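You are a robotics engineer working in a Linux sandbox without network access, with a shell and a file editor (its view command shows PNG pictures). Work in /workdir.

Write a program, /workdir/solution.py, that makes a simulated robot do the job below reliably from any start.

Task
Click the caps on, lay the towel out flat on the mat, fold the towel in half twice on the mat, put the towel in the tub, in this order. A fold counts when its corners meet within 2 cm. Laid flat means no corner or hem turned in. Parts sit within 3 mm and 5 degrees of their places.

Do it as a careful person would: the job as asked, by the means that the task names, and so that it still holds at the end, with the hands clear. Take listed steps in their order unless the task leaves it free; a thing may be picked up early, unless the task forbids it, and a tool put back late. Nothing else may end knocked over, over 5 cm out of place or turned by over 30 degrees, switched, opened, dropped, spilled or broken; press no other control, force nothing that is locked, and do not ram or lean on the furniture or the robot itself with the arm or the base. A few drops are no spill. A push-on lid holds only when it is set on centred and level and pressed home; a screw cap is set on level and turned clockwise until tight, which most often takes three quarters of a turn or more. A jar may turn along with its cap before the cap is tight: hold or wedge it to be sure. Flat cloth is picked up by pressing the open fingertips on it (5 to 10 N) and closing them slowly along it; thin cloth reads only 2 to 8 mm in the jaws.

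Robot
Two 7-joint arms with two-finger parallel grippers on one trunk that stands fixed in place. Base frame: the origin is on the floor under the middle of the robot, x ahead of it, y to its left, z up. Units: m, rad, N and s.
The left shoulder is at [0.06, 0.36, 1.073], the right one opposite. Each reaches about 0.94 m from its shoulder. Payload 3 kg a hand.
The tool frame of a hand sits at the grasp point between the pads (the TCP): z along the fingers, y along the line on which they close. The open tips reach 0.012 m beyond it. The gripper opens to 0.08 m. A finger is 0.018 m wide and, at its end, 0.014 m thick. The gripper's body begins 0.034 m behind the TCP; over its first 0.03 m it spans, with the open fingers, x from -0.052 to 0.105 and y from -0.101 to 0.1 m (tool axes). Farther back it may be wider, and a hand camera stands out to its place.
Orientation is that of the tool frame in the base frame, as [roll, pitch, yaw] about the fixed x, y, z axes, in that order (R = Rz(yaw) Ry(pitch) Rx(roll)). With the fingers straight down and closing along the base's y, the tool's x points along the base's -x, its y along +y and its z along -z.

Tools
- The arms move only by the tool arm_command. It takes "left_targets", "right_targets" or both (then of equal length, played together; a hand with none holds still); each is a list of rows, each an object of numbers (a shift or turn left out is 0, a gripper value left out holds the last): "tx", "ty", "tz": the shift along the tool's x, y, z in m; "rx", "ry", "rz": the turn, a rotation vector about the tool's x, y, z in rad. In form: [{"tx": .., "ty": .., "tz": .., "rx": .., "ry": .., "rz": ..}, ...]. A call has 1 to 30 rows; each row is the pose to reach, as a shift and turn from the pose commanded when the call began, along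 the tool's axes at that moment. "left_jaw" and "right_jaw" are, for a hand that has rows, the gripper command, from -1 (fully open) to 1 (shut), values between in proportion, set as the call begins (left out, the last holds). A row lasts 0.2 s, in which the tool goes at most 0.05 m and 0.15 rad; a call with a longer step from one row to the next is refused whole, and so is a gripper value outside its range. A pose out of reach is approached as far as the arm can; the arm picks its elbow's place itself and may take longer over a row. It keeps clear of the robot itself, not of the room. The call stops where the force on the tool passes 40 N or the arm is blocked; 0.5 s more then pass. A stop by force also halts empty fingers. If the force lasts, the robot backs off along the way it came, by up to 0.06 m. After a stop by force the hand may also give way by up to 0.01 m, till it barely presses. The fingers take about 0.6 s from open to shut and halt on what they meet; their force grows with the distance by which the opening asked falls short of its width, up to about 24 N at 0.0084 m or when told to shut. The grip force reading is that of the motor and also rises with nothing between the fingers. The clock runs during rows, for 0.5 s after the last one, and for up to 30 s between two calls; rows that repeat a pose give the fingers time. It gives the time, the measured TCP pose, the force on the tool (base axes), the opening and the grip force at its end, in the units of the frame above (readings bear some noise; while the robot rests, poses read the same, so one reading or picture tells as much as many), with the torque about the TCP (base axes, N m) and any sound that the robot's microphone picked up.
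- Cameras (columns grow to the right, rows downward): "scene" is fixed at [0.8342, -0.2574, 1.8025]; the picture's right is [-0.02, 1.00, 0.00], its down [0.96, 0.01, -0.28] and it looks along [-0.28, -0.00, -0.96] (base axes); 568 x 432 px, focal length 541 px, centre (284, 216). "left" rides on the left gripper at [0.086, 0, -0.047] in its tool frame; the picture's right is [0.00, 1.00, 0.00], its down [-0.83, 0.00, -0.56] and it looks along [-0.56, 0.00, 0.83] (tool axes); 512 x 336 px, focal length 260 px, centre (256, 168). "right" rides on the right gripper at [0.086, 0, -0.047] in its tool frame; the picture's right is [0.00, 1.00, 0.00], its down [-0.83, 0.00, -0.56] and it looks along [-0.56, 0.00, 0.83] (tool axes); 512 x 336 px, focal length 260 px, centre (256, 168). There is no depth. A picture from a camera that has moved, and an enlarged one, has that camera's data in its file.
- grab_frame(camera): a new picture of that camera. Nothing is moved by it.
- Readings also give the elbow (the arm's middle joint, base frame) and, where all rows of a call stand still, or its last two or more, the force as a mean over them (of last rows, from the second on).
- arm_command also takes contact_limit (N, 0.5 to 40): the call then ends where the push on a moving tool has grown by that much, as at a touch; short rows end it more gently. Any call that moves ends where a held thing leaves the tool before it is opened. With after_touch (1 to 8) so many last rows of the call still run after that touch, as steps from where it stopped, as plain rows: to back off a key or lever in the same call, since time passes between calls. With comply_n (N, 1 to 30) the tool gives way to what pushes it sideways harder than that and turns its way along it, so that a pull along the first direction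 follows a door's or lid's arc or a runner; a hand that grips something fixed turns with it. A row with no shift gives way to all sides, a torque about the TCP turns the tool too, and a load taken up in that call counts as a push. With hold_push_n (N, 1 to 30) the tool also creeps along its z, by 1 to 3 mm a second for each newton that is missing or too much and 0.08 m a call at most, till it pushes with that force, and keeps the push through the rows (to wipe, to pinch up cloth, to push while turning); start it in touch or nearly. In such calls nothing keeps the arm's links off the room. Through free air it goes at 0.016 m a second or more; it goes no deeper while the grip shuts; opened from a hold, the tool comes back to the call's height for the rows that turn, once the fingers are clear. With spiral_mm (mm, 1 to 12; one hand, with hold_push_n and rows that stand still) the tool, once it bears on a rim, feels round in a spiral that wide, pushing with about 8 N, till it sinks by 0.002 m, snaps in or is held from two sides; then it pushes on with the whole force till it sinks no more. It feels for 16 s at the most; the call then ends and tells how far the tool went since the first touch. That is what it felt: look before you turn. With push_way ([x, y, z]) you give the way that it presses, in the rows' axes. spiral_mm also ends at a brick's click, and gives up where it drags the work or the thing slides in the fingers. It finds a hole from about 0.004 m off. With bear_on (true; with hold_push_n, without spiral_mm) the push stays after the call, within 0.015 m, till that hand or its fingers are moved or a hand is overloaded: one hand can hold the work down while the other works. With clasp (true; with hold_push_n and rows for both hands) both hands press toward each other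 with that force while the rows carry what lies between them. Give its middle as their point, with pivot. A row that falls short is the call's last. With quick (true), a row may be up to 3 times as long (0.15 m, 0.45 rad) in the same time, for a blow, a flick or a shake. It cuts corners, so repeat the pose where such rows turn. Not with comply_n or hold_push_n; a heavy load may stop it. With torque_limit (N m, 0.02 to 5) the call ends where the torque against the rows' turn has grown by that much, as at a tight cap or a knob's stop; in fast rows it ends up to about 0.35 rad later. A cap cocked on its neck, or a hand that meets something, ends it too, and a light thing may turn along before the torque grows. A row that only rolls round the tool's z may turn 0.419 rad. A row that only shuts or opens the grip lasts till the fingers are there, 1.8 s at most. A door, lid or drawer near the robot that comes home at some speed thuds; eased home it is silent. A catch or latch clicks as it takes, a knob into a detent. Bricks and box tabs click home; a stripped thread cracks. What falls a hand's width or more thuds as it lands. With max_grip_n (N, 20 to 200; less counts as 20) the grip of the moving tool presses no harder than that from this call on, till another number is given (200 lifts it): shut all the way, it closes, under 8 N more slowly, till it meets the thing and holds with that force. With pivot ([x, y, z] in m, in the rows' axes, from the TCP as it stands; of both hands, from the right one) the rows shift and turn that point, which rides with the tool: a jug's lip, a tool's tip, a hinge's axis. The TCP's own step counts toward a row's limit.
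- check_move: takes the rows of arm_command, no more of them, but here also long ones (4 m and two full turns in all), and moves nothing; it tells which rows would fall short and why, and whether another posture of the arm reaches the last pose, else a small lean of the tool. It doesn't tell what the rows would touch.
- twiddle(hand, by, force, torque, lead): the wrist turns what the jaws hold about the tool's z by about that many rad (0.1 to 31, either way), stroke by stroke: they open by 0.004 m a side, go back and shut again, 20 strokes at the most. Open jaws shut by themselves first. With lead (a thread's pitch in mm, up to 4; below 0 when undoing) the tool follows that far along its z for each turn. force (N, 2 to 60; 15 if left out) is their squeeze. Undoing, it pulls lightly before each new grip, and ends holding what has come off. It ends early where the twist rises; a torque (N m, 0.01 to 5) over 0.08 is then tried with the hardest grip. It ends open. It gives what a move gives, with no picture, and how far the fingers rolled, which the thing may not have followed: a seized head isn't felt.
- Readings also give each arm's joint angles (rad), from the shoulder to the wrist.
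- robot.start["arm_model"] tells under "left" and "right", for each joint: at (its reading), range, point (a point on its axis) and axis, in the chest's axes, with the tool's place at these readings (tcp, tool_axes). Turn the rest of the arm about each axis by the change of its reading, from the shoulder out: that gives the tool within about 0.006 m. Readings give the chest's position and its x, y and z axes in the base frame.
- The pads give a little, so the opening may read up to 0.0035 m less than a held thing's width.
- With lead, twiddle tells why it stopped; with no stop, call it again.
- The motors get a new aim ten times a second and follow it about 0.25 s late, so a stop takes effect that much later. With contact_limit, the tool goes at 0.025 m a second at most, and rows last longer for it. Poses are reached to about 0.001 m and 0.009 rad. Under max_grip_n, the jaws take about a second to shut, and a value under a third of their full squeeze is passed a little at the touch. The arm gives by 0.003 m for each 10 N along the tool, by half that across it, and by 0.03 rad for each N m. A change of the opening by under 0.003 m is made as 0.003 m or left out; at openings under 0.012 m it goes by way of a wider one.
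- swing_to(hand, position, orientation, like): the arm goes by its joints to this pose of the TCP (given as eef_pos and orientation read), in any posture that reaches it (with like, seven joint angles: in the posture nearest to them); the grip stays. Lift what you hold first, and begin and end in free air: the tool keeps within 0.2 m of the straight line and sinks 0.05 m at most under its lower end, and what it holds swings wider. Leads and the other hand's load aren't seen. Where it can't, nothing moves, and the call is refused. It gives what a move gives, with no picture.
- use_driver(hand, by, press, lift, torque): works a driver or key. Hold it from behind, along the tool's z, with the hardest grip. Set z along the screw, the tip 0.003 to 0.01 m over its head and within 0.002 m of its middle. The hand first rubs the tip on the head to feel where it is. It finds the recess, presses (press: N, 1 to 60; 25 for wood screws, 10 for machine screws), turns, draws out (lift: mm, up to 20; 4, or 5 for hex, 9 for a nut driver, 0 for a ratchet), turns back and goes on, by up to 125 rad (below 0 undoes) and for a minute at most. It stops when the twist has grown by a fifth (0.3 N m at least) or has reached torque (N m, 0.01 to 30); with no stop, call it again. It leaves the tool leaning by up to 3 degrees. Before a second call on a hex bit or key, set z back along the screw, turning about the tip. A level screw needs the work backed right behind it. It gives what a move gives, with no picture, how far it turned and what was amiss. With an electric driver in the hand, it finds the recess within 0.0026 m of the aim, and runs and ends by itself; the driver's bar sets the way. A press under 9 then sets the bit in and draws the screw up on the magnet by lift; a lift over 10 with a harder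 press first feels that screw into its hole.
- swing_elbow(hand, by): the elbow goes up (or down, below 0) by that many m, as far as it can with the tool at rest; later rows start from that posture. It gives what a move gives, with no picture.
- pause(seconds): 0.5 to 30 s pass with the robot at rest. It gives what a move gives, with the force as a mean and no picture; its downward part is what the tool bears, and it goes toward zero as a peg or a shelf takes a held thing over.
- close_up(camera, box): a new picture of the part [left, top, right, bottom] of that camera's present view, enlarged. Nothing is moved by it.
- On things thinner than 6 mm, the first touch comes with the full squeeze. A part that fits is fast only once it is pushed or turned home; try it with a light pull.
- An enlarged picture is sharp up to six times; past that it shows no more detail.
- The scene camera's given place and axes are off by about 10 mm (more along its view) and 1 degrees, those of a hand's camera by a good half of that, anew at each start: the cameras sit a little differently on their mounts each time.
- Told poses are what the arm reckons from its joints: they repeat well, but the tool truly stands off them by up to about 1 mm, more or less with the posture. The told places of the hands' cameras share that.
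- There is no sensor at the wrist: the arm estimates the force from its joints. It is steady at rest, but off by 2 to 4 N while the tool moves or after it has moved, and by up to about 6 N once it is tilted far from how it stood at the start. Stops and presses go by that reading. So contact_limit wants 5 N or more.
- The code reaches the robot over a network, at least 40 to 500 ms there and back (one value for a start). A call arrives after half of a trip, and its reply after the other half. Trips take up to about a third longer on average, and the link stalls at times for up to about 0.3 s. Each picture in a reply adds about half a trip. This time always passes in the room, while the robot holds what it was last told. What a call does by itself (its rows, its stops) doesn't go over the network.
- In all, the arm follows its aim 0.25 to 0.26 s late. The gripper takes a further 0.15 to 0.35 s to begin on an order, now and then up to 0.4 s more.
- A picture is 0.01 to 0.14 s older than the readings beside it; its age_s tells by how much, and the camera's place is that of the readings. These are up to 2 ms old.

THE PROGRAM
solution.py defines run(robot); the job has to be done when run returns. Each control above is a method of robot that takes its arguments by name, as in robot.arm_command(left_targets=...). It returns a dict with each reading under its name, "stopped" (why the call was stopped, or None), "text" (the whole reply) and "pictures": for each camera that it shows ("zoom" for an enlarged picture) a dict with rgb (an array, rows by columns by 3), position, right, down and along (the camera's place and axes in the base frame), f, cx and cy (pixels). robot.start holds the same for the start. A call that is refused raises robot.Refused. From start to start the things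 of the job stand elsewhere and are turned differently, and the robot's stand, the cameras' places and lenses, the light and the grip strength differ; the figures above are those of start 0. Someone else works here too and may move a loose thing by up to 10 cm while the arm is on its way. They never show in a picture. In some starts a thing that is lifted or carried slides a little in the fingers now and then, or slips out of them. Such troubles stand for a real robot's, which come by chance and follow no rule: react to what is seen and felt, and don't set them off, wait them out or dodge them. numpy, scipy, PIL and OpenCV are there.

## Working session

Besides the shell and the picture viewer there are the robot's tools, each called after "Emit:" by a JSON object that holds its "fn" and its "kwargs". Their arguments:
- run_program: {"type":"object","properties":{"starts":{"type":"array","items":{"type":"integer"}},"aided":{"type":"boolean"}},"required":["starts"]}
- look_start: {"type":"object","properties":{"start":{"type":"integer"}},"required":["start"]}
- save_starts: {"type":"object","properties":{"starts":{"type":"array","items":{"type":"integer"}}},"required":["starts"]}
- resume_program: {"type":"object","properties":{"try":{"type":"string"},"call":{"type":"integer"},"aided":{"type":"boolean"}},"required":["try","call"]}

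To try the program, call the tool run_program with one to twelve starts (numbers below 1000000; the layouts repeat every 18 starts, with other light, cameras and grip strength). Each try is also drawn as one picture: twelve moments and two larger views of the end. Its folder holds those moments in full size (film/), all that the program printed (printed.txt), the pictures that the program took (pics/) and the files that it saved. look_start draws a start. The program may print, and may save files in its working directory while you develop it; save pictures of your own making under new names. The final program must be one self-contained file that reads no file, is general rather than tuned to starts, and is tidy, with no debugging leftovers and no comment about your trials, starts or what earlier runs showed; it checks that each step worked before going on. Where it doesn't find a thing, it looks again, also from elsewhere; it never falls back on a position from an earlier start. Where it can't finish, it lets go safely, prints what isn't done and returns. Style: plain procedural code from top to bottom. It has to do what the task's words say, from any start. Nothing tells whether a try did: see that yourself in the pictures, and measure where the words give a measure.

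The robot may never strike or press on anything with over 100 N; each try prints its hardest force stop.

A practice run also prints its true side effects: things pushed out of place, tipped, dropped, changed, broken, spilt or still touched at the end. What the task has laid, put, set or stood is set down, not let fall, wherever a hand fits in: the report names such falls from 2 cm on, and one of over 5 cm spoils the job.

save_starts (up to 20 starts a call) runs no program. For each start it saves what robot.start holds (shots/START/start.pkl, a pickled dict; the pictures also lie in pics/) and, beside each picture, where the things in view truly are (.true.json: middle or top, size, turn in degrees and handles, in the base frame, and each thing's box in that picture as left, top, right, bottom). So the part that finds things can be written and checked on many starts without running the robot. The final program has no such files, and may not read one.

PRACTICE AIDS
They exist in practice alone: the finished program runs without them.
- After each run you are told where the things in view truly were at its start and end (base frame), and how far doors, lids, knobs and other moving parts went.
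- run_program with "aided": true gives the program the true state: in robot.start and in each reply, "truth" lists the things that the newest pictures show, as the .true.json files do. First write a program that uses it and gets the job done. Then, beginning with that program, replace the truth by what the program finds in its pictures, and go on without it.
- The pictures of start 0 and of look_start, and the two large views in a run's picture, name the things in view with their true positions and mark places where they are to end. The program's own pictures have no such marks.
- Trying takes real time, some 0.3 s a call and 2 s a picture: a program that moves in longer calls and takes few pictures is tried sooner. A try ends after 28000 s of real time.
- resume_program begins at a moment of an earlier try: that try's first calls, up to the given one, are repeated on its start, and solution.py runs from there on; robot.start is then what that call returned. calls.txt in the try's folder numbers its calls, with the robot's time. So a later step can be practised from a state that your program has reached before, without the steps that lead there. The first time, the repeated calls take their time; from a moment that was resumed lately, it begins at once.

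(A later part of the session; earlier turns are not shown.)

Emit:
{"fn": "run_program", "kwargs": {"starts": [0,1,2,6,9,10,13,15], "aided": true}}

```text
start 0: the program crashed; ended at 131 s after 83 calls; force stops 1, the hardest at 40 N; side effects: shop towel is still touched; picture: runs/021_start0/film.png
truly, at the start (base frame, m): glue manifold middle [0.608, -0.524, 0.763], turned 174.0 degrees; yellow port cap middle [0.719, -0.497, 0.749], turned -79.0 degrees; yellow port cap middle [0.585, -0.6, 0.749], turned -129.0 degrees; yellow port cap middle [0.468, -0.465, 0.749], turned 120.0 degrees; yellow port cap middle [0.453, -0.558, 0.749], turned -37.0 degrees; towel middle [0.77, 0.027, 0.756], its own corners [[0.745, 0.028, 0.741], [0.714, -0.04, 0.756], [0.729, 0.003, 0.777], [0.832, 0.138, 0.741]], 28% lying open; mat top [0.64, -0.255, 0.741], turned -90.0 degrees; tub middle [0.54, 0.07, 0.765], turned -90.0 degrees; burnt screen middle [0.89, -0.095, 0.765], turned -90.0 degrees; new screen middle [0.875, -0.155, 0.765], turned -90.0 degrees; screen retainer middle [0.92, -0.035, 0.745], turned -90.0 degrees
truly, at the end (base frame, m): glue manifold middle [0.608, -0.524, 0.763], turned 174.0 degrees; yellow port cap middle [0.719, -0.497, 0.749], turned -79.0 degrees; yellow port cap middle [0.468, -0.465, 0.749], turned 120.0 degrees; towel middle [0.649, -0.281, 1.019], its own corners [[0.637, -0.309, 0.933], [0.681, -0.443, 0.997], [0.659, -0.245, 0.874], [0.647, -0.073, 1.059]], 14% lying open; mat top [0.64, -0.255, 0.741], turned -90.0 degrees; tub middle [0.54, 0.07, 0.765], turned -90.0 degrees; filter bell middle [0.885, -0.395, 0.777], turned -90.0 degrees; scrap tray middle [0.82, -0.525, 0.755], turned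 -90.0 degrees; new screen middle [0.875, -0.155, 0.765], turned -90.0 degrees; burnt screen middle [0.89, -0.095, 0.765], turned -90.0 degrees; black thumb nut middle [0.915, -0.46, 0.749], turned -90.0 degrees; glue filter base middle [0.895, -0.27, 0.803], turned -90.0 degrees; screen retainer middle [0.92, -0.035, 0.745], turned -90.0 degrees
Traceback (most recent call last):
numpy._core._exceptions._UFuncOutputCastingError: Cannot cast ufunc 'multiply' output from dtype('float64') to dtype('bool') with casting rule 'same_kind'

During handling of the above exception, another exception occurred:

Traceback (most recent call last):
  File "solution.py", line 1325, in run
    frame = spread_towel(); keep()
  File "solution.py", line 1165, in spread_towel
    hang_by_two(pair, *plan)
    ~~~~~~~~~~~^^^^^^^^^^^^^
  File "solution.py", line 1136, in hang_by_two
    say('lay', space, style)
    ~~~^^^^^^^^^^^^^^^^^^^^^
  File "solution.py", line 1215, in say
    print('[%d %.0fs]' % (getattr(getattr(W, 'robot', None), 'n', 0), getattr(W, 'now', {}).get('t', 0)), *[{k: np.round(v, 3).tolist() for k, v in vars(x).items()} if isinstance(x, SimpleNamespace) else x for x in a], file=f)
                                                                                                                ~~~~~~~~^^^^^^
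numpy._core._exceptions._UFuncOutputCastingError: Cannot cast ufunc 'multiply' output from dtype('float64') to dtype('bool') with casting rule 'same_kind'

start 1: the program crashed; ended at 83 s after 53 calls; force stops 3, the hardest at 40 N; side effects: shop towel is still touched; picture: runs/021_start1/film.png
truly, at the start (base frame, m): glue manifold middle [0.603, -0.413, 0.763], turned -91.0 degrees; yellow port cap middle [0.523, -0.399, 0.749], turned -16.0 degrees; yellow port cap middle [0.415, -0.439, 0.749], turned 48.0 degrees; yellow port cap middle [0.362, -0.449, 0.749], turned -148.0 degrees; yellow port cap middle [0.371, -0.409, 0.749], turned 178.0 degrees; towel middle [0.683, 0.158, 0.756], its own corners [[0.659, 0.152, 0.741], [0.666, 0.093, 0.78], [0.669, 0.089, 0.774], [0.68, 0.276, 0.741]], 28% lying open; mat top [0.54, -0.155, 0.741], turned -90.0 degrees; tub top [0.44, 0.17, 0.744], turned -90.0 degrees; tub middle [0.44, 0.17, 0.765], turned -90.0 degrees; scrap tray middle [0.72, -0.425, 0.755], turned -90.0 degrees; filter bell middle [0.785, -0.295, 0.777], turned -90.0 degrees; black thumb nut middle [0.815, -0.36, 0.749], turned -90.0 degrees; rubber stamp middle [0.49, 0.455, 0.918], turned -90.0 degrees; burnt screen middle [0.79, 0.005, 0.765], turned -90.0 degrees; new screen middle [0.775, -0.055, 0.765], turned -90.0 degrees; test record slip middle [0.375, 0.44, 0.881], its own corners [[0.325, 0.474, 0.88], [0.325, 0.406, 0.881], [0.425, 0.406, 0.88], [0.425, 0.474, 0.88]], 100% lying open
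truly, at the end (base frame, m): glue manifold middle [0.603, -0.413, 0.763], turned -91.0 degrees; yellow port cap middle [0.523, -0.399, 0.749], turned -16.0 degrees; yellow port cap middle [0.371, -0.409, 0.749], turned 178.0 degrees; towel middle [0.542, -0.186, 1.017], its own corners [[0.539, -0.222, 0.96], [0.577, -0.369, 0.984], [0.541, -0.14, 0.859], [0.546, 0.015, 1.061]], 12% lying open; mat top [0.54, -0.155, 0.741], turned -90.0 degrees; tub middle [0.44, 0.17, 0.765], turned -90.0 degrees; filter bell middle [0.785, -0.295, 0.777], turned -90.0 degrees; scrap tray middle [0.72, -0.425, 0.755], turned -90.0 degrees; new screen middle [0.775, -0.055, 0.765], turned -90.0 degrees; burnt screen middle [0.79, 0.005, 0.765], turned -90.0 degrees; black thumb nut middle [0.815, -0.36, 0.749], turned -90.0 degrees; glue filter base middle [0.795, -0.17, 0.803], turned -90.0 degrees; screen retainer middle [0.82, 0.065, 0.745], turned -90.0 degrees
Traceback (most recent call last):
numpy._core._exceptions._UFuncOutputCastingError: Cannot cast ufunc 'multiply' output from dtype('float64') to dtype('bool') with casting rule 'same_kind'

During handling of the above exception, another exception occurred:

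Traceback (most recent call last):
  File "solution.py", line 1325, in run
    frame = spread_towel(); keep()
  File "solution.py", line 1165, in spread_towel
    hang_by_two(pair, *plan)
    ~~~~~~~~~~~^^^^^^^^^^^^^
  File "solution.py", line 1136, in hang_by_two
    say('lay', space, style)
    ~~~^^^^^^^^^^^^^^^^^^^^^
  File "solution.py", line 1215, in say
    print('[%d %.0fs]' % (getattr(getattr(W, 'robot', None), 'n', 0), getattr(W, 'now', {}).get('t', 0)), *[{k: np.round(v, 3).tolist() for k, v in vars(x).items()} if isinstance(x, SimpleNamespace) else x for x in a], file=f)
                                                                                                                ~~~~~~~~^^^^^^
numpy._core._exceptions._UFuncOutputCastingError: Cannot cast ufunc 'multiply' output from dtype('float64') to dtype('bool') with casting rule 'same_kind'

start 2: the program crashed; ended at 80 s after 50 calls; force stops 1, the hardest at 40 N; side effects: shop towel is still touched; picture: runs/021_start2/film.png
truly, at the start (base frame, m): glue manifold middle [0.472, -0.353, 0.764], turned -76.0 degrees; yellow port cap middle [0.345, -0.493, 0.749], turned -166.0 degrees; yellow port cap middle [0.463, -0.461, 0.749], turned 159.0 degrees; yellow port cap middle [0.516, -0.494, 0.749], turned -116.0 degrees; yellow port cap middle [0.598, -0.404, 0.749], turned 155.0 degrees; towel middle [0.661, 0.234, 0.758], its own corners [[0.644, 0.229, 0.741], [0.655, 0.162, 0.757], [0.633, 0.174, 0.763], [0.666, 0.358, 0.741]], 26% lying open; mat top [0.54, -0.155, 0.741], turned -90.0 degrees; tub top [0.44, 0.17, 0.744], turned -90.0 degrees; tub middle [0.44, 0.17, 0.765], turned -90.0 degrees; scrap tray middle [0.72, -0.425, 0.755], turned -90.0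 degrees; filter bell middle [0.785, -0.295, 0.777], turned -90.0 degrees
truly, at the end (base frame, m): glue manifold middle [0.472, -0.353, 0.764], turned -76.0 degrees; yellow port cap middle [0.516, -0.494, 0.749], turned -116.0 degrees; yellow port cap middle [0.598, -0.404, 0.749], turned 155.0 degrees; towel middle [0.545, -0.148, 1.011], its own corners [[0.532, -0.194, 0.965], [0.566, -0.337, 0.965], [0.55, -0.094, 0.853], [0.54, 0.035, 1.058]], 14% lying open; mat top [0.54, -0.155, 0.741], turned -90.0 degrees; tub top [0.44, 0.17, 0.744], turned -90.0 degrees; tub middle [0.44, 0.17, 0.765], turned -90.0 degrees; filter bell middle [0.785, -0.295, 0.777], turned -90.0 degrees; new screen middle [0.775, -0.055, 0.765], turned -90.0 degrees; burnt screen middle [0.79, 0.005, 0.765], turned -90.0 degrees; scrap tray middle [0.72, -0.425, 0.755], turned -90.0 degrees; glue filter base middle [0.795, -0.17, 0.803], turned -90.0 degrees; black thumb nut middle [0.815, -0.36, 0.749], turned -90.0 degrees; screen retainer middle [0.82, 0.065, 0.745], turned -90.0 degrees
Traceback (most recent call last):
numpy._core._exceptions._UFuncOutputCastingError: Cannot cast ufunc 'multiply' output from dtype('float64') to dtype('bool') with casting rule 'same_kind'

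During handling of the above exception, another exception occurred:

Traceback (most recent call last):
  File "solution.py", line 1325, in run
    frame = spread_towel(); keep()
  File "solution.py", line 1165, in spread_towel
    hang_by_two(pair, *plan)
    ~~~~~~~~~~~^^^^^^^^^^^^^
  File "solution.py", line 1136, in hang_by_two
    say('lay', space, style)
    ~~~^^^^^^^^^^^^^^^^^^^^^
  File "solution.py", line 1215, in say
    print('[%d %.0fs]' % (getattr(getattr(W, 'robot', None), 'n', 0), getattr(W, 'now', {}).get('t', 0)), *[{k: np.round(v, 3).tolist() for k, v in vars(x).items()} if isinstance(x, SimpleNamespace) else x for x in a], file=f)
                                                                                                                ~~~~~~~~^^^^^^
numpy._core._exceptions._UFuncOutputCastingError: Cannot cast ufunc 'multiply' output from dtype('float64') to dtype('bool') with casting rule 'same_kind'

start 6: the program crashed; ended at 111 s after 65 calls; force stops 5, the hardest at 40 N; side effects: shop towel is still touched; picture: runs/021_start6/film.png
truly, at the start (base frame, m): glue manifold middle [0.509, -0.645, 0.763], turned -156.0 degrees; yellow port cap middle [0.399, -0.646, 0.749], turned 127.0 degrees; yellow port cap middle [0.591, -0.726, 0.749], turned -78.0 degrees; yellow port cap middle [0.301, -0.748, 0.749], turned 177.0 degrees; yellow port cap middle [0.512, -0.74, 0.749], turned -138.0 degrees; towel middle [0.624, -0.042, 0.755], its own corners [[0.601, -0.036, 0.741], [0.562, -0.103, 0.748], [0.595, -0.05, 0.765], [0.691, 0.048, 0.741]], 28% lying open; mat top [0.49, -0.405, 0.741], turned -90.0 degrees; tub top [0.39, -0.08, 0.744], turned -90.0 degrees; tub middle [0.39, -0.08, 0.765], turned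 -90.0 degrees; burnt screen middle [0.74, -0.245, 0.765], turned -90.0 degrees; screen retainer middle [0.77, -0.185, 0.745], turned -90.0 degrees; new screen middle [0.725, -0.305, 0.765], turned -90.0 degrees; test record slip middle [0.329, 0.262, 0.881], its own corners [[0.279, 0.296, 0.88], [0.279, 0.228, 0.88], [0.379, 0.228, 0.88], [0.379, 0.296, 0.88]], 100% lying open
truly, at the end (base frame, m): glue manifold middle [0.509, -0.645, 0.763], turned -156.0 degrees; yellow port cap middle [0.591, -0.726, 0.749], turned -78.0 degrees; yellow port cap middle [0.301, -0.748, 0.749], turned 177.0 degrees; yellow port cap middle [0.512, -0.74, 0.749], turned -138.0 degrees; towel middle [0.479, -0.416, 0.962], its own corners [[0.499, -0.281, 0.843], [0.473, -0.544, 0.805], [0.491, -0.521, 1.048], [0.498, -0.274, 1.062]], 11% lying open; mat top [0.49, -0.405, 0.741], turned -90.0 degrees; filter bell middle [0.735, -0.545, 0.777], turned -90.0 degrees; new screen middle [0.725, -0.305, 0.765], turned -90.0 degrees; burnt screen middle [0.74, -0.245, 0.765], turned -90.0 degrees; tub middle [0.39, -0.08, 0.765], turned -90.0 degrees; scrap tray middle [0.67, -0.675, 0.755], turned -90.0 degrees; glue filter base middle [0.745, -0.42, 0.803], turned -90.0 degrees; black thumb nut middle [0.765, -0.61, 0.749], turned -90.0 degrees; screen retainer middle [0.77, -0.185, 0.745], turned -90.0 degrees
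Traceback (most recent call last):
numpy._core._exceptions._UFuncOutputCastingError: Cannot cast ufunc 'multiply' output from dtype('float64') to dtype('bool') with casting rule 'same_kind'

During handling of the above exception, another exception occurred:

Traceback (most recent call last):
  File "solution.py", line 1325, in run
    frame = spread_towel(); keep()
  File "solution.py", line 1165, in spread_towel
    hang_by_two(pair, *plan)
    ~~~~~~~~~~~^^^^^^^^^^^^^
  File "solution.py", line 1136, in hang_by_two
    say('lay', space, style)
    ~~~^^^^^^^^^^^^^^^^^^^^^
  File "solution.py", line 1215, in say
    print('[%d %.0fs]' % (getattr(getattr(W, 'robot', None), 'n', 0), getattr(W, 'now', {}).get('t', 0)), *[{k: np.round(v, 3).tolist() for k, v in vars(x).items()} if isinstance(x, SimpleNamespace) else x for x in a], file=f)
                                                                                                                ~~~~~~~~^^^^^^
numpy._core._exceptions._UFuncOutputCastingError: Cannot cast ufunc 'multiply' output from dtype('float64') to dtype('bool') with casting rule 'same_kind'

start 9: the program ran to its end; ended at 244 s after 123 calls; force stops 4, the hardest at 40 N; side effects: none; picture: runs/021_start9/film.png
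truly, at the start (base frame, m): glue manifold middle [0.58, -0.519, 0.763], turned -151.0 degrees; yellow port cap middle [0.47, -0.557, 0.749], turned -110.0 degrees; yellow port cap middle [0.372, -0.393, 0.749], turned 66.0 degrees; yellow port cap middle [0.572, -0.432, 0.749], turned -64.0 degrees; yellow port cap middle [0.418, -0.428, 0.749], turned 24.0 degrees; towel middle [0.69, 0.085, 0.755], its own corners [[0.668, 0.085, 0.741], [0.657, 0.012, 0.749], [0.654, 0.031, 0.752], [0.738, 0.179, 0.741]], 27% lying open; mat top [0.59, -0.205, 0.741], turned -90.0 degrees; tub top [0.49, 0.12, 0.744], turned -90.0 degrees; tub middle [0.49, 0.12, 0.765], turned -90.0 degrees; test record slip middle [0.425, 0.39, 0.881], its own corners [[0.375, 0.424, 0.88], [0.375, 0.356, 0.881], [0.475, 0.356, 0.88], [0.475, 0.424, 0.88]], 100% lying open; rubber stamp middle [0.54, 0.405, 0.918], turned -90.0 degrees; test record slip middle [0.429, 0.462, 0.881], its own corners [[0.379, 0.496, 0.88], [0.379, 0.428, 0.88], [0.479, 0.428, 0.88], [0.479, 0.496, 0.88]], 100% lying open
truly, at the end (base frame, m): glue manifold middle [0.58, -0.519, 0.763], turned -151.0 degrees; yellow port cap middle [0.47, -0.557, 0.749], turned -110.0 degrees; yellow port cap middle [0.372, -0.393, 0.749], turned 66.0 degrees; yellow port cap middle [0.572, -0.432, 0.749], turned -64.0 degrees; yellow port cap middle [0.418, -0.428, 0.749], turned 24.0 degrees; towel middle [0.613, -0.037, 0.752], its own corners [[0.616, -0.034, 0.742], [0.724, 0.132, 0.741], [0.613, -0.036, 0.742], [0.493, -0.2, 0.742]], 53% lying open; mat top [0.59, -0.205, 0.741], turned -90.0 degrees; tub top [0.49, 0.12, 0.744], turned -90.0 degrees; test record slip middle [0.425, 0.39, 0.881], its own corners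 [[0.375, 0.424, 0.88], [0.375, 0.356, 0.881], [0.475, 0.356, 0.88], [0.475, 0.424, 0.88]], 100% lying open; rubber stamp middle [0.54, 0.405, 0.918], turned -90.0 degrees; test record slip middle [0.429, 0.462, 0.881], its own corners [[0.379, 0.496, 0.88], [0.379, 0.428, 0.88], [0.479, 0.428, 0.88], [0.479, 0.496, 0.88]], 100% lying open; tub middle [0.49, 0.12, 0.765], turned -90.0 degrees; test record slip middle [0.425, 0.534, 0.881], its own corners [[0.375, 0.568, 0.88], [0.375, 0.5, 0.88], [0.475, 0.5, 0.88], [0.475, 0.568, 0.88]], 100% lying open; new screen middle [0.825, -0.105, 0.765], turned -90.0 degrees; burnt screen middle [0.84, -0.045, 0.765], turned -90.0 degrees; glue filter base middle [0.845, -0.22, 0.803], turned -90.0 degrees

start 10: the program crashed; ended at 195 s after 110 calls; force stops 7, the hardest at 40 N; side effects: shop towel is still touched; picture: runs/021_start10/film.png
truly, at the start (base frame, m): glue manifold middle [0.615, -0.501, 0.764], turned -143.0 degrees; yellow port cap middle [0.693, -0.644, 0.749], turned -116.0 degrees; yellow port cap middle [0.513, -0.521, 0.749], turned -1.0 degrees; yellow port cap middle [0.472, -0.533, 0.749], turned -5.0 degrees; yellow port cap middle [0.595, -0.611, 0.749], turned 43.0 degrees; towel middle [0.743, -0.022, 0.755], its own corners [[0.722, -0.019, 0.741], [0.71, -0.094, 0.744], [0.711, -0.079, 0.749], [0.802, 0.087, 0.741]], 29% lying open; mat top [0.64, -0.305, 0.741], turned -90.0 degrees; tub top [0.54, 0.02, 0.744], turned -90.0 degrees; tub middle [0.54, 0.02, 0.765], turned -90.0 degrees; test record slip middle [0.475, 0.29, 0.881], its own corners [[0.425, 0.324, 0.88], [0.425, 0.256, 0.881], [0.525, 0.256, 0.88], [0.525, 0.324, 0.88]], 100% lying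 open
truly, at the end (base frame, m): glue manifold middle [0.615, -0.501, 0.764], turned -143.0 degrees; yellow port cap middle [0.693, -0.644, 0.749], turned -116.0 degrees; yellow port cap middle [0.513, -0.521, 0.749], turned -1.0 degrees; towel middle [0.649, -0.319, 1.007], its own corners [[0.645, -0.362, 0.945], [0.619, -0.497, 0.961], [0.67, -0.271, 0.852], [0.64, -0.113, 1.057]], 16% lying open; tub top [0.54, 0.021, 0.744], turned -90.0 degrees; tub middle [0.54, 0.021, 0.765], turned -90.0 degrees; filter bell middle [0.885, -0.445, 0.777], turned -90.0 degrees; scrap tray middle [0.82, -0.575, 0.755], turned -90.0 degrees; new screen middle [0.875, -0.205, 0.765], turned -90.0 degrees; burnt screen middle [0.89, -0.145, 0.765], turned -90.0 degrees; glue filter base middle [0.895, -0.32, 0.803], turned -90.0 degrees; black thumb nut middle [0.915, -0.51, 0.749], turned -90.0 degrees; screen retainer middle [0.92, -0.085, 0.745], turned -90.0 degrees
Traceback (most recent call last):
numpy._core._exceptions._UFuncOutputCastingError: Cannot cast ufunc 'multiply' output from dtype('float64') to dtype('bool') with casting rule 'same_kind'

During handling of the above exception, another exception occurred:

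Traceback (most recent call last):
  File "solution.py", line 1325, in run
    frame = spread_towel(); keep()
  File "solution.py", line 1165, in spread_towel
    hang_by_two(pair, *plan)
    ~~~~~~~~~~~^^^^^^^^^^^^^
  File "solution.py", line 1136, in hang_by_two
    say('lay', space, style)
    ~~~^^^^^^^^^^^^^^^^^^^^^
  File "solution.py", line 1215, in say
    print('[%d %.0fs]' % (getattr(getattr(W, 'robot', None), 'n', 0), getattr(W, 'now', {}).get('t', 0)), *[{k: np.round(v, 3).tolist() for k, v in vars(x).items()} if isinstance(x, SimpleNamespace) else x for x in a], file=f)
                                                                                                                ~~~~~~~~^^^^^^
numpy._core._exceptions._UFuncOutputCastingError: Cannot cast ufunc 'multiply' output from dtype('float64') to dtype('bool') with casting rule 'same_kind'

start 13: the program crashed; ended at 76 s after 47 calls; force stops 2, the hardest at 40 N; side effects: shop towel is still touched; picture: runs/021_start13/film.png
truly, at the start (base frame, m): glue manifold middle [0.59, -0.35, 0.764], turned -138.0 degrees; yellow port cap middle [0.32, -0.457, 0.749], turned -133.0 degrees; yellow port cap middle [0.409, -0.379, 0.749], turned -95.0 degrees; yellow port cap middle [0.572, -0.497, 0.749], turned -169.0 degrees; yellow port cap middle [0.487, -0.389, 0.749], turned -4.0 degrees; towel middle [0.668, 0.179, 0.756], its own corners [[0.645, 0.176, 0.741], [0.628, 0.117, 0.767], [0.646, 0.11, 0.758], [0.714, 0.3, 0.741]], 31% lying open; mat top [0.54, -0.155, 0.741], turned -90.0 degrees; tub top [0.44, 0.17, 0.744], turned -90.0 degrees; burnt screen middle [0.79, 0.005, 0.765], turned -90.0 degrees; new screen middle [0.775, -0.055, 0.765], turned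 -90.0 degrees; scrap tray middle [0.72, -0.425, 0.755], turned -90.0 degrees; tub middle [0.44, 0.17, 0.765], turned -90.0 degrees; screen retainer middle [0.82, 0.065, 0.745], turned -90.0 degrees; glue filter base middle [0.795, -0.17, 0.803], turned -90.0 degrees; filter bell middle [0.785, -0.295, 0.777], turned -90.0 degrees
truly, at the end (base frame, m): glue manifold middle [0.59, -0.35, 0.764], turned -138.0 degrees; yellow port cap middle [0.409, -0.379, 0.749], turned -95.0 degrees; yellow port cap middle [0.572, -0.497, 0.749], turned -169.0 degrees; yellow port cap middle [0.487, -0.389, 0.749], turned -4.0 degrees; towel middle [0.538, -0.161, 1.016], its own corners [[0.528, -0.195, 0.954], [0.589, -0.312, 0.987], [0.535, -0.121, 0.857], [0.541, 0.056, 1.058]], 15% lying open; mat top [0.54, -0.155, 0.741], turned -90.0 degrees; tub top [0.44, 0.17, 0.744], turned -90.0 degrees; tub middle [0.44, 0.17, 0.765], turned -90.0 degrees; filter bell middle [0.785, -0.295, 0.777], turned -90.0 degrees; scrap tray middle [0.72, -0.425, 0.755], turned -90.0 degrees; burnt screen middle [0.79, 0.005, 0.765], turned -90.0 degrees; new screen middle [0.775, -0.055, 0.765], turned -90.0 degrees; glue filter base middle [0.795, -0.17, 0.803], turned -90.0 degrees; black thumb nut middle [0.815, -0.36, 0.749], turned -90.0 degrees; screen retainer middle [0.82, 0.065, 0.745], turned -90.0 degrees; rubber stamp middle [0.49, 0.455, 0.918], turned -90.0 degrees
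truly, parts that move: press lever turns from 0 (shut) to 105 (open) degrees: -0 at the start, -0 to -0 on the way, -0 at the end
Traceback (most recent call last):
numpy._core._exceptions._UFuncOutputCastingError: Cannot cast ufunc 'multiply' output from dtype('float64') to dtype('bool') with casting rule 'same_kind'

During handling of the above exception, another exception occurred:

Traceback (most recent call last):
  File "solution.py", line 1325, in run
    frame = spread_towel(); keep()
  File "solution.py", line 1165, in spread_towel
    hang_by_two(pair, *plan)
    ~~~~~~~~~~~^^^^^^^^^^^^^
  File "solution.py", line 1136, in hang_by_two
    say('lay', space, style)
    ~~~^^^^^^^^^^^^^^^^^^^^^
  File "solution.py", line 1215, in say
    print('[%d %.0fs]' % (getattr(getattr(W, 'robot', None), 'n', 0), getattr(W, 'now', {}).get('t', 0)), *[{k: np.round(v, 3).tolist() for k, v in vars(x).items()} if isinstance(x, SimpleNamespace) else x for x in a], file=f)
                                                                                                                ~~~~~~~~^^^^^^
numpy._core._exceptions._UFuncOutputCastingError: Cannot cast ufunc 'multiply' output from dtype('float64') to dtype('bool') with casting rule 'same_kind'

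start 15: the program crashed; ended at 93 s after 47 calls; force stops 0; side effects: shop towel is still touched; picture: runs/021_start15/film.png
truly, at the start (base frame, m): glue manifold middle [0.549, -0.657, 0.763], turned 98.0 degrees; yellow port cap middle [0.64, -0.639, 0.749], turned -30.0 degrees; yellow port cap middle [0.411, -0.626, 0.749], turned -138.0 degrees; yellow port cap middle [0.359, -0.708, 0.749], turned -63.0 degrees; yellow port cap middle [0.471, -0.627, 0.749], turned 5.0 degrees; towel middle [0.711, -0.031, 0.755], its own corners [[0.69, -0.037, 0.741], [0.692, -0.111, 0.743], [0.672, -0.082, 0.761], [0.751, 0.063, 0.741]], 28% lying open; mat top [0.54, -0.355, 0.741], turned -90.0 degrees; tub top [0.44, -0.03, 0.744], turned -90.0 degrees; rubber stamp middle [0.49, 0.255, 0.918], turned -90.0 degrees; tub middle [0.44, -0.03, 0.765], turned -90.0 degrees; test record slip middle [0.375, 0.24, 0.881], its own corners [[0.325, 0.274, 0.88], [0.325, 0.206, 0.881], [0.425, 0.206, 0.88], [0.425, 0.274, 0.88]], 100% lying open; stem guide block middle [0.59, 0.335, 0.895], turned -96.0 degrees; scrap tray middle [0.72, -0.625, 0.755], turned -90.0 degrees; filter bell middle [0.785, -0.495, 0.777], turned -90.0 degrees; burnt screen middle [0.79, -0.195, 0.765], turned -90.0 degrees; screen retainer middle [0.82, -0.135, 0.745], turned -90.0 degrees
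truly, at the end (base frame, m): glue manifold middle [0.549, -0.657, 0.763], turned 98.0 degrees; yellow port cap middle [0.64, -0.639, 0.749], turned -30.0 degrees; yellow port cap middle [0.411, -0.626, 0.749], turned -138.0 degrees; yellow port cap middle [0.359, -0.708, 0.749], turned -63.0 degrees; towel middle [0.526, -0.316, 1.058], its own corners [[0.512, -0.353, 0.957], [0.56, -0.491, 1.019], [0.541, -0.209, 1.062], [0.52, -0.272, 0.987]], 19% lying open; mat top [0.54, -0.355, 0.741], turned -90.0 degrees; filter bell middle [0.785, -0.495, 0.777], turned -90.0 degrees; tub middle [0.44, -0.03, 0.765], turned -90.0 degrees; new screen middle [0.775, -0.255, 0.765], turned -90.0 degrees; scrap tray middle [0.72, -0.625, 0.755], turned -90.0 degrees; burnt screen middle [0.79, -0.195, 0.765], turned -90.0 degrees; glue filter base middle [0.795, -0.37, 0.803], turned -90.0 degrees; black thumb nut middle [0.815, -0.56, 0.749], turned -90.0 degrees; screen retainer middle [0.82, -0.135, 0.745], turned -90.0 degrees
Traceback (most recent call last):
numpy._core._exceptions._UFuncOutputCastingError: Cannot cast ufunc 'multiply' output from dtype('float64') to dtype('bool') with casting rule 'same_kind'

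During handling of the above exception, another exception occurred:

Traceback (most recent call last):
  File "solution.py", line 1325, in run
    frame = spread_towel(); keep()
  File "solution.py", line 1165, in spread_towel
    hang_by_two(pair, *plan)
    ~~~~~~~~~~~^^^^^^^^^^^^^
  File "solution.py", line 1136, in hang_by_two
    say('lay', space, style)
    ~~~^^^^^^^^^^^^^^^^^^^^^
  File "solution.py", line 1215, in say
    print('[%d %.0fs]' % (getattr(getattr(W, 'robot', None), 'n', 0), getattr(W, 'now', {}).get('t', 0)), *[{k: np.round(v, 3).tolist() for k, v in vars(x).items()} if isinstance(x, SimpleNamespace) else x for x in a], file=f)
                                                                                                                ~~~~~~~~^^^^^^
numpy._core._exceptions._UFuncOutputCastingError: Cannot cast ufunc 'multiply' output from dtype('float64') to dtype('bool') with casting rule 'same_kind'
```

```bash
cd /workdir; cat > dev/notes.sh <<'EOF'
#!/bin/bash
for d in "$@"; do echo == ${d#runs/}; grep -v "POSTURE\|\] lay 0.001" $d/notes.txt | sed 's/^\[\([0-9]*\) [0-9]*s\]/\1/; s/\(left\|right\) \[[^]]*\] F \[[^]]*\]/\1/; s/namespace//; s/np.False_/F/g; s/np.True_/T/g; s/  */ /g; s/0\.\([0-9]\)/.\1/g' | cut -c1-${CUT:-125}; done
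EOF
chmod +x dev/notes.sh; dev/notes.sh runs/021_start{0,1,2,6}
```

```text
== 021_start0
7 SEEN .271 [.128 .186 .134 .19 ] [.026 .02 .01 .019] (190,388:76) (56,228:0) (94,338:0) (238,279:0) (51,265:0) (108,202:0)
7 true (105,282,1) (74,214,16) (89,257,37) (192,392,1) open .28
14 ODD stopped in row 1 (left hand): the force on the tool passed its limit at 40 N (the readings []
14 pinch True [.002 .004] .0 left gap .0496 STOP
23 SEEN .272 [.128 .186 .133 .191] [.025 .019 .01 .019] (192,388:74) (56,228:0) (96,338:0) (50,267:0) (239,280:0) (108,202:0)
23 true (105,282,1) (74,214,16) (89,257,38) (195,392,1) open .28
33 SEEN .272 [.128 .187 .134 .191] [.025 .02 .009 .019] (192,388:71) (56,229:0) (94,338:0) (238,279:0) (107,202:0)
33 true (105,282,1) (74,214,16) (89,257,38) (195,392,1) open .28
43 SEEN .272 [.127 .187 .136 .19 ] [.024 .022 .009 .018] (194,386:64) (56,228:0) (92,338:0) (51,269:0) (237,277:0)
43 true (105,282,1) (74,214,16) (89,257,38) (195,392,1) open .28
50 pinch True [.002 .005] .0 left gap .002 
63 SEEN .593 [.383 .195 .37 .142] [.045 .082 .055 .023] (124,290:7) (-115,-31:85) (-121,77:0)
63 true (0,69,2) (-119,-35,2) (15,108,2) (131,292,1) open .59
63 pair .190 .326 False (.0, (x=(.16, -.15), lean=.0, back=T, length=.285))
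71 pinch True [.001 0. ] .0 left gap .0024 
79 pinch False [0. 0.] .0 right gap .0027 
83 true hang .350 (-4,-55,193) (41,-191,257) (22,10,134) (7,181,319) open .14
== 021_start1
7 SEEN .272 [.172 .142 .18 .147] [.018 .022 .035 .008] (159,225:0) (141,427:80) (96,241:0) (90,353:0) (74,273:0) (234,355:0)
7 true (119,307,1) (126,248,40) (129,244,34) (140,431,1) open .28
14 ODD stopped in row 1 (left hand): the force on the tool passed its limit at 40 N (the readings []
14 pinch True [-0. .003] .0 left gap .0571 STOP
20 ODD stopped in row 1 (left hand): the force on the tool passed its limit at 40 N (the readings []
20 pinch True [.001 .004] .004 left gap .0299 STOP
33 SEEN .499 [.451 .181 .225 .74 ] [.029 .071 .253 .096] (145,329:0) (-99,23:89) (108,146:0) (-106,142:0) (118,322:0)
33 true (22,119,2) (-101,21,2) (44,169,2) (143,332,1) open .5
33 pair .244 .314 False (.0, (x=(.16, -.15), lean=.0, back=T, length=.285))
41 ODD stopped in row 1 (left hand): the force on the tool passed its limit at 40 N (the readings []
41 pinch True [.001 .006] .0 left gap .0022 STOP
49 pinch False [.005 .013] .0 right gap .0025 
53 true hang .330 (-6,-67,221) (37,-214,244) (1,12,118) (6,170,321) open .12
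== 021_start2
10 SEEN .270 [.199 .152 .177 .123] [.042 .013 .008 .014] (127,510:82) (147,300:0) (83,313:0) (220,449:0) (48,415:7)
10 true (104,385,1) (115,318,17) (93,330,23) (126,514,1) open .26
17 ODD stopped in row 1 (left hand): the force on the tool passed its limit at 40 N (the readings []
17 pinch True [-.001 0. ] .0 left gap .0125 STOP
30 SEEN .485 [.344 .159 .331 .174] [.035 .037 .09 .023] (124,380:0) (6,16:84) (151,206:0) (-47,142:0)
30 true (73,214,8) (5,15,2) (75,217,9) (124,384,1) open .47
30 pair .250 .294 True (.0, (x=(.16, -.15), lean=.0, back=T, length=.265))
38 pinch True [0. .004] .0 left gap .0034 
46 pinch False [0. .013] .0 right gap .0027 
50 true hang .296 (5,-38,225) (24,-181,225) (9,64,114) (0,191,318) open .14
== 021_start6
7 SEEN .267 [.128 .185 .144 .166] [.02 .022 .01 .018] (199,449:78) (91,285:0) (49,331:0) (233,328:0) (90,430:1) (242,360:0) (
7 true (111,369,1) (72,302,8) (105,355,25) (201,453,1) open .28
14 ODD stopped in row 1 (left hand): the force on the tool passed its limit at 40 N (the readings []
14 pinch True [ .002 -.001] .0 left gap .0681 STOP
20 ODD stopped in row 1 (left hand): the force on the tool passed its limit at 40 N (the readings []
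20 pinch True [ .003 -.001] .004 left gap .0377 STOP
26 pinch True [.009 .001] .008 left gap .0022 
39 SEEN .317 [.358 .126 .181 .21 ] [.023 .058 .015 .019] (98,237:0) (143,335:0) (-126,123:0) (-107,99:0) (110,337:0) (37,115:
39 true (46,157,12) (-122,106,2) (15,140,2) (147,332,1) open .35
39 pair .239 .245 False (.0, (x=(-.21, .11), lean=.0, back=T, length=.285))
40 tight way -.00305705325161111
47 ODD stopped in row 1 (left hand): the force on the tool passed its limit at 40 N (the readings []
47 pinch True [ .002 -.006] .0 left gap .0422 STOP
53 ODD stopped in row 1 (left hand): the force on the tool passed its limit at 40 N (the readings []
53 pinch True [-.001 -.009] .004 left gap .0026 STOP
61 ODD stopped in row 1 (right hand): the force on the tool passed its limit at 40 N (the reading []
61 pinch False [.002 .001] .0 right gap .0118 STOP
65 true hang .206 (12,126,104) (-23,-139,65) (1,-116,308) (8,131,322) open .12
```

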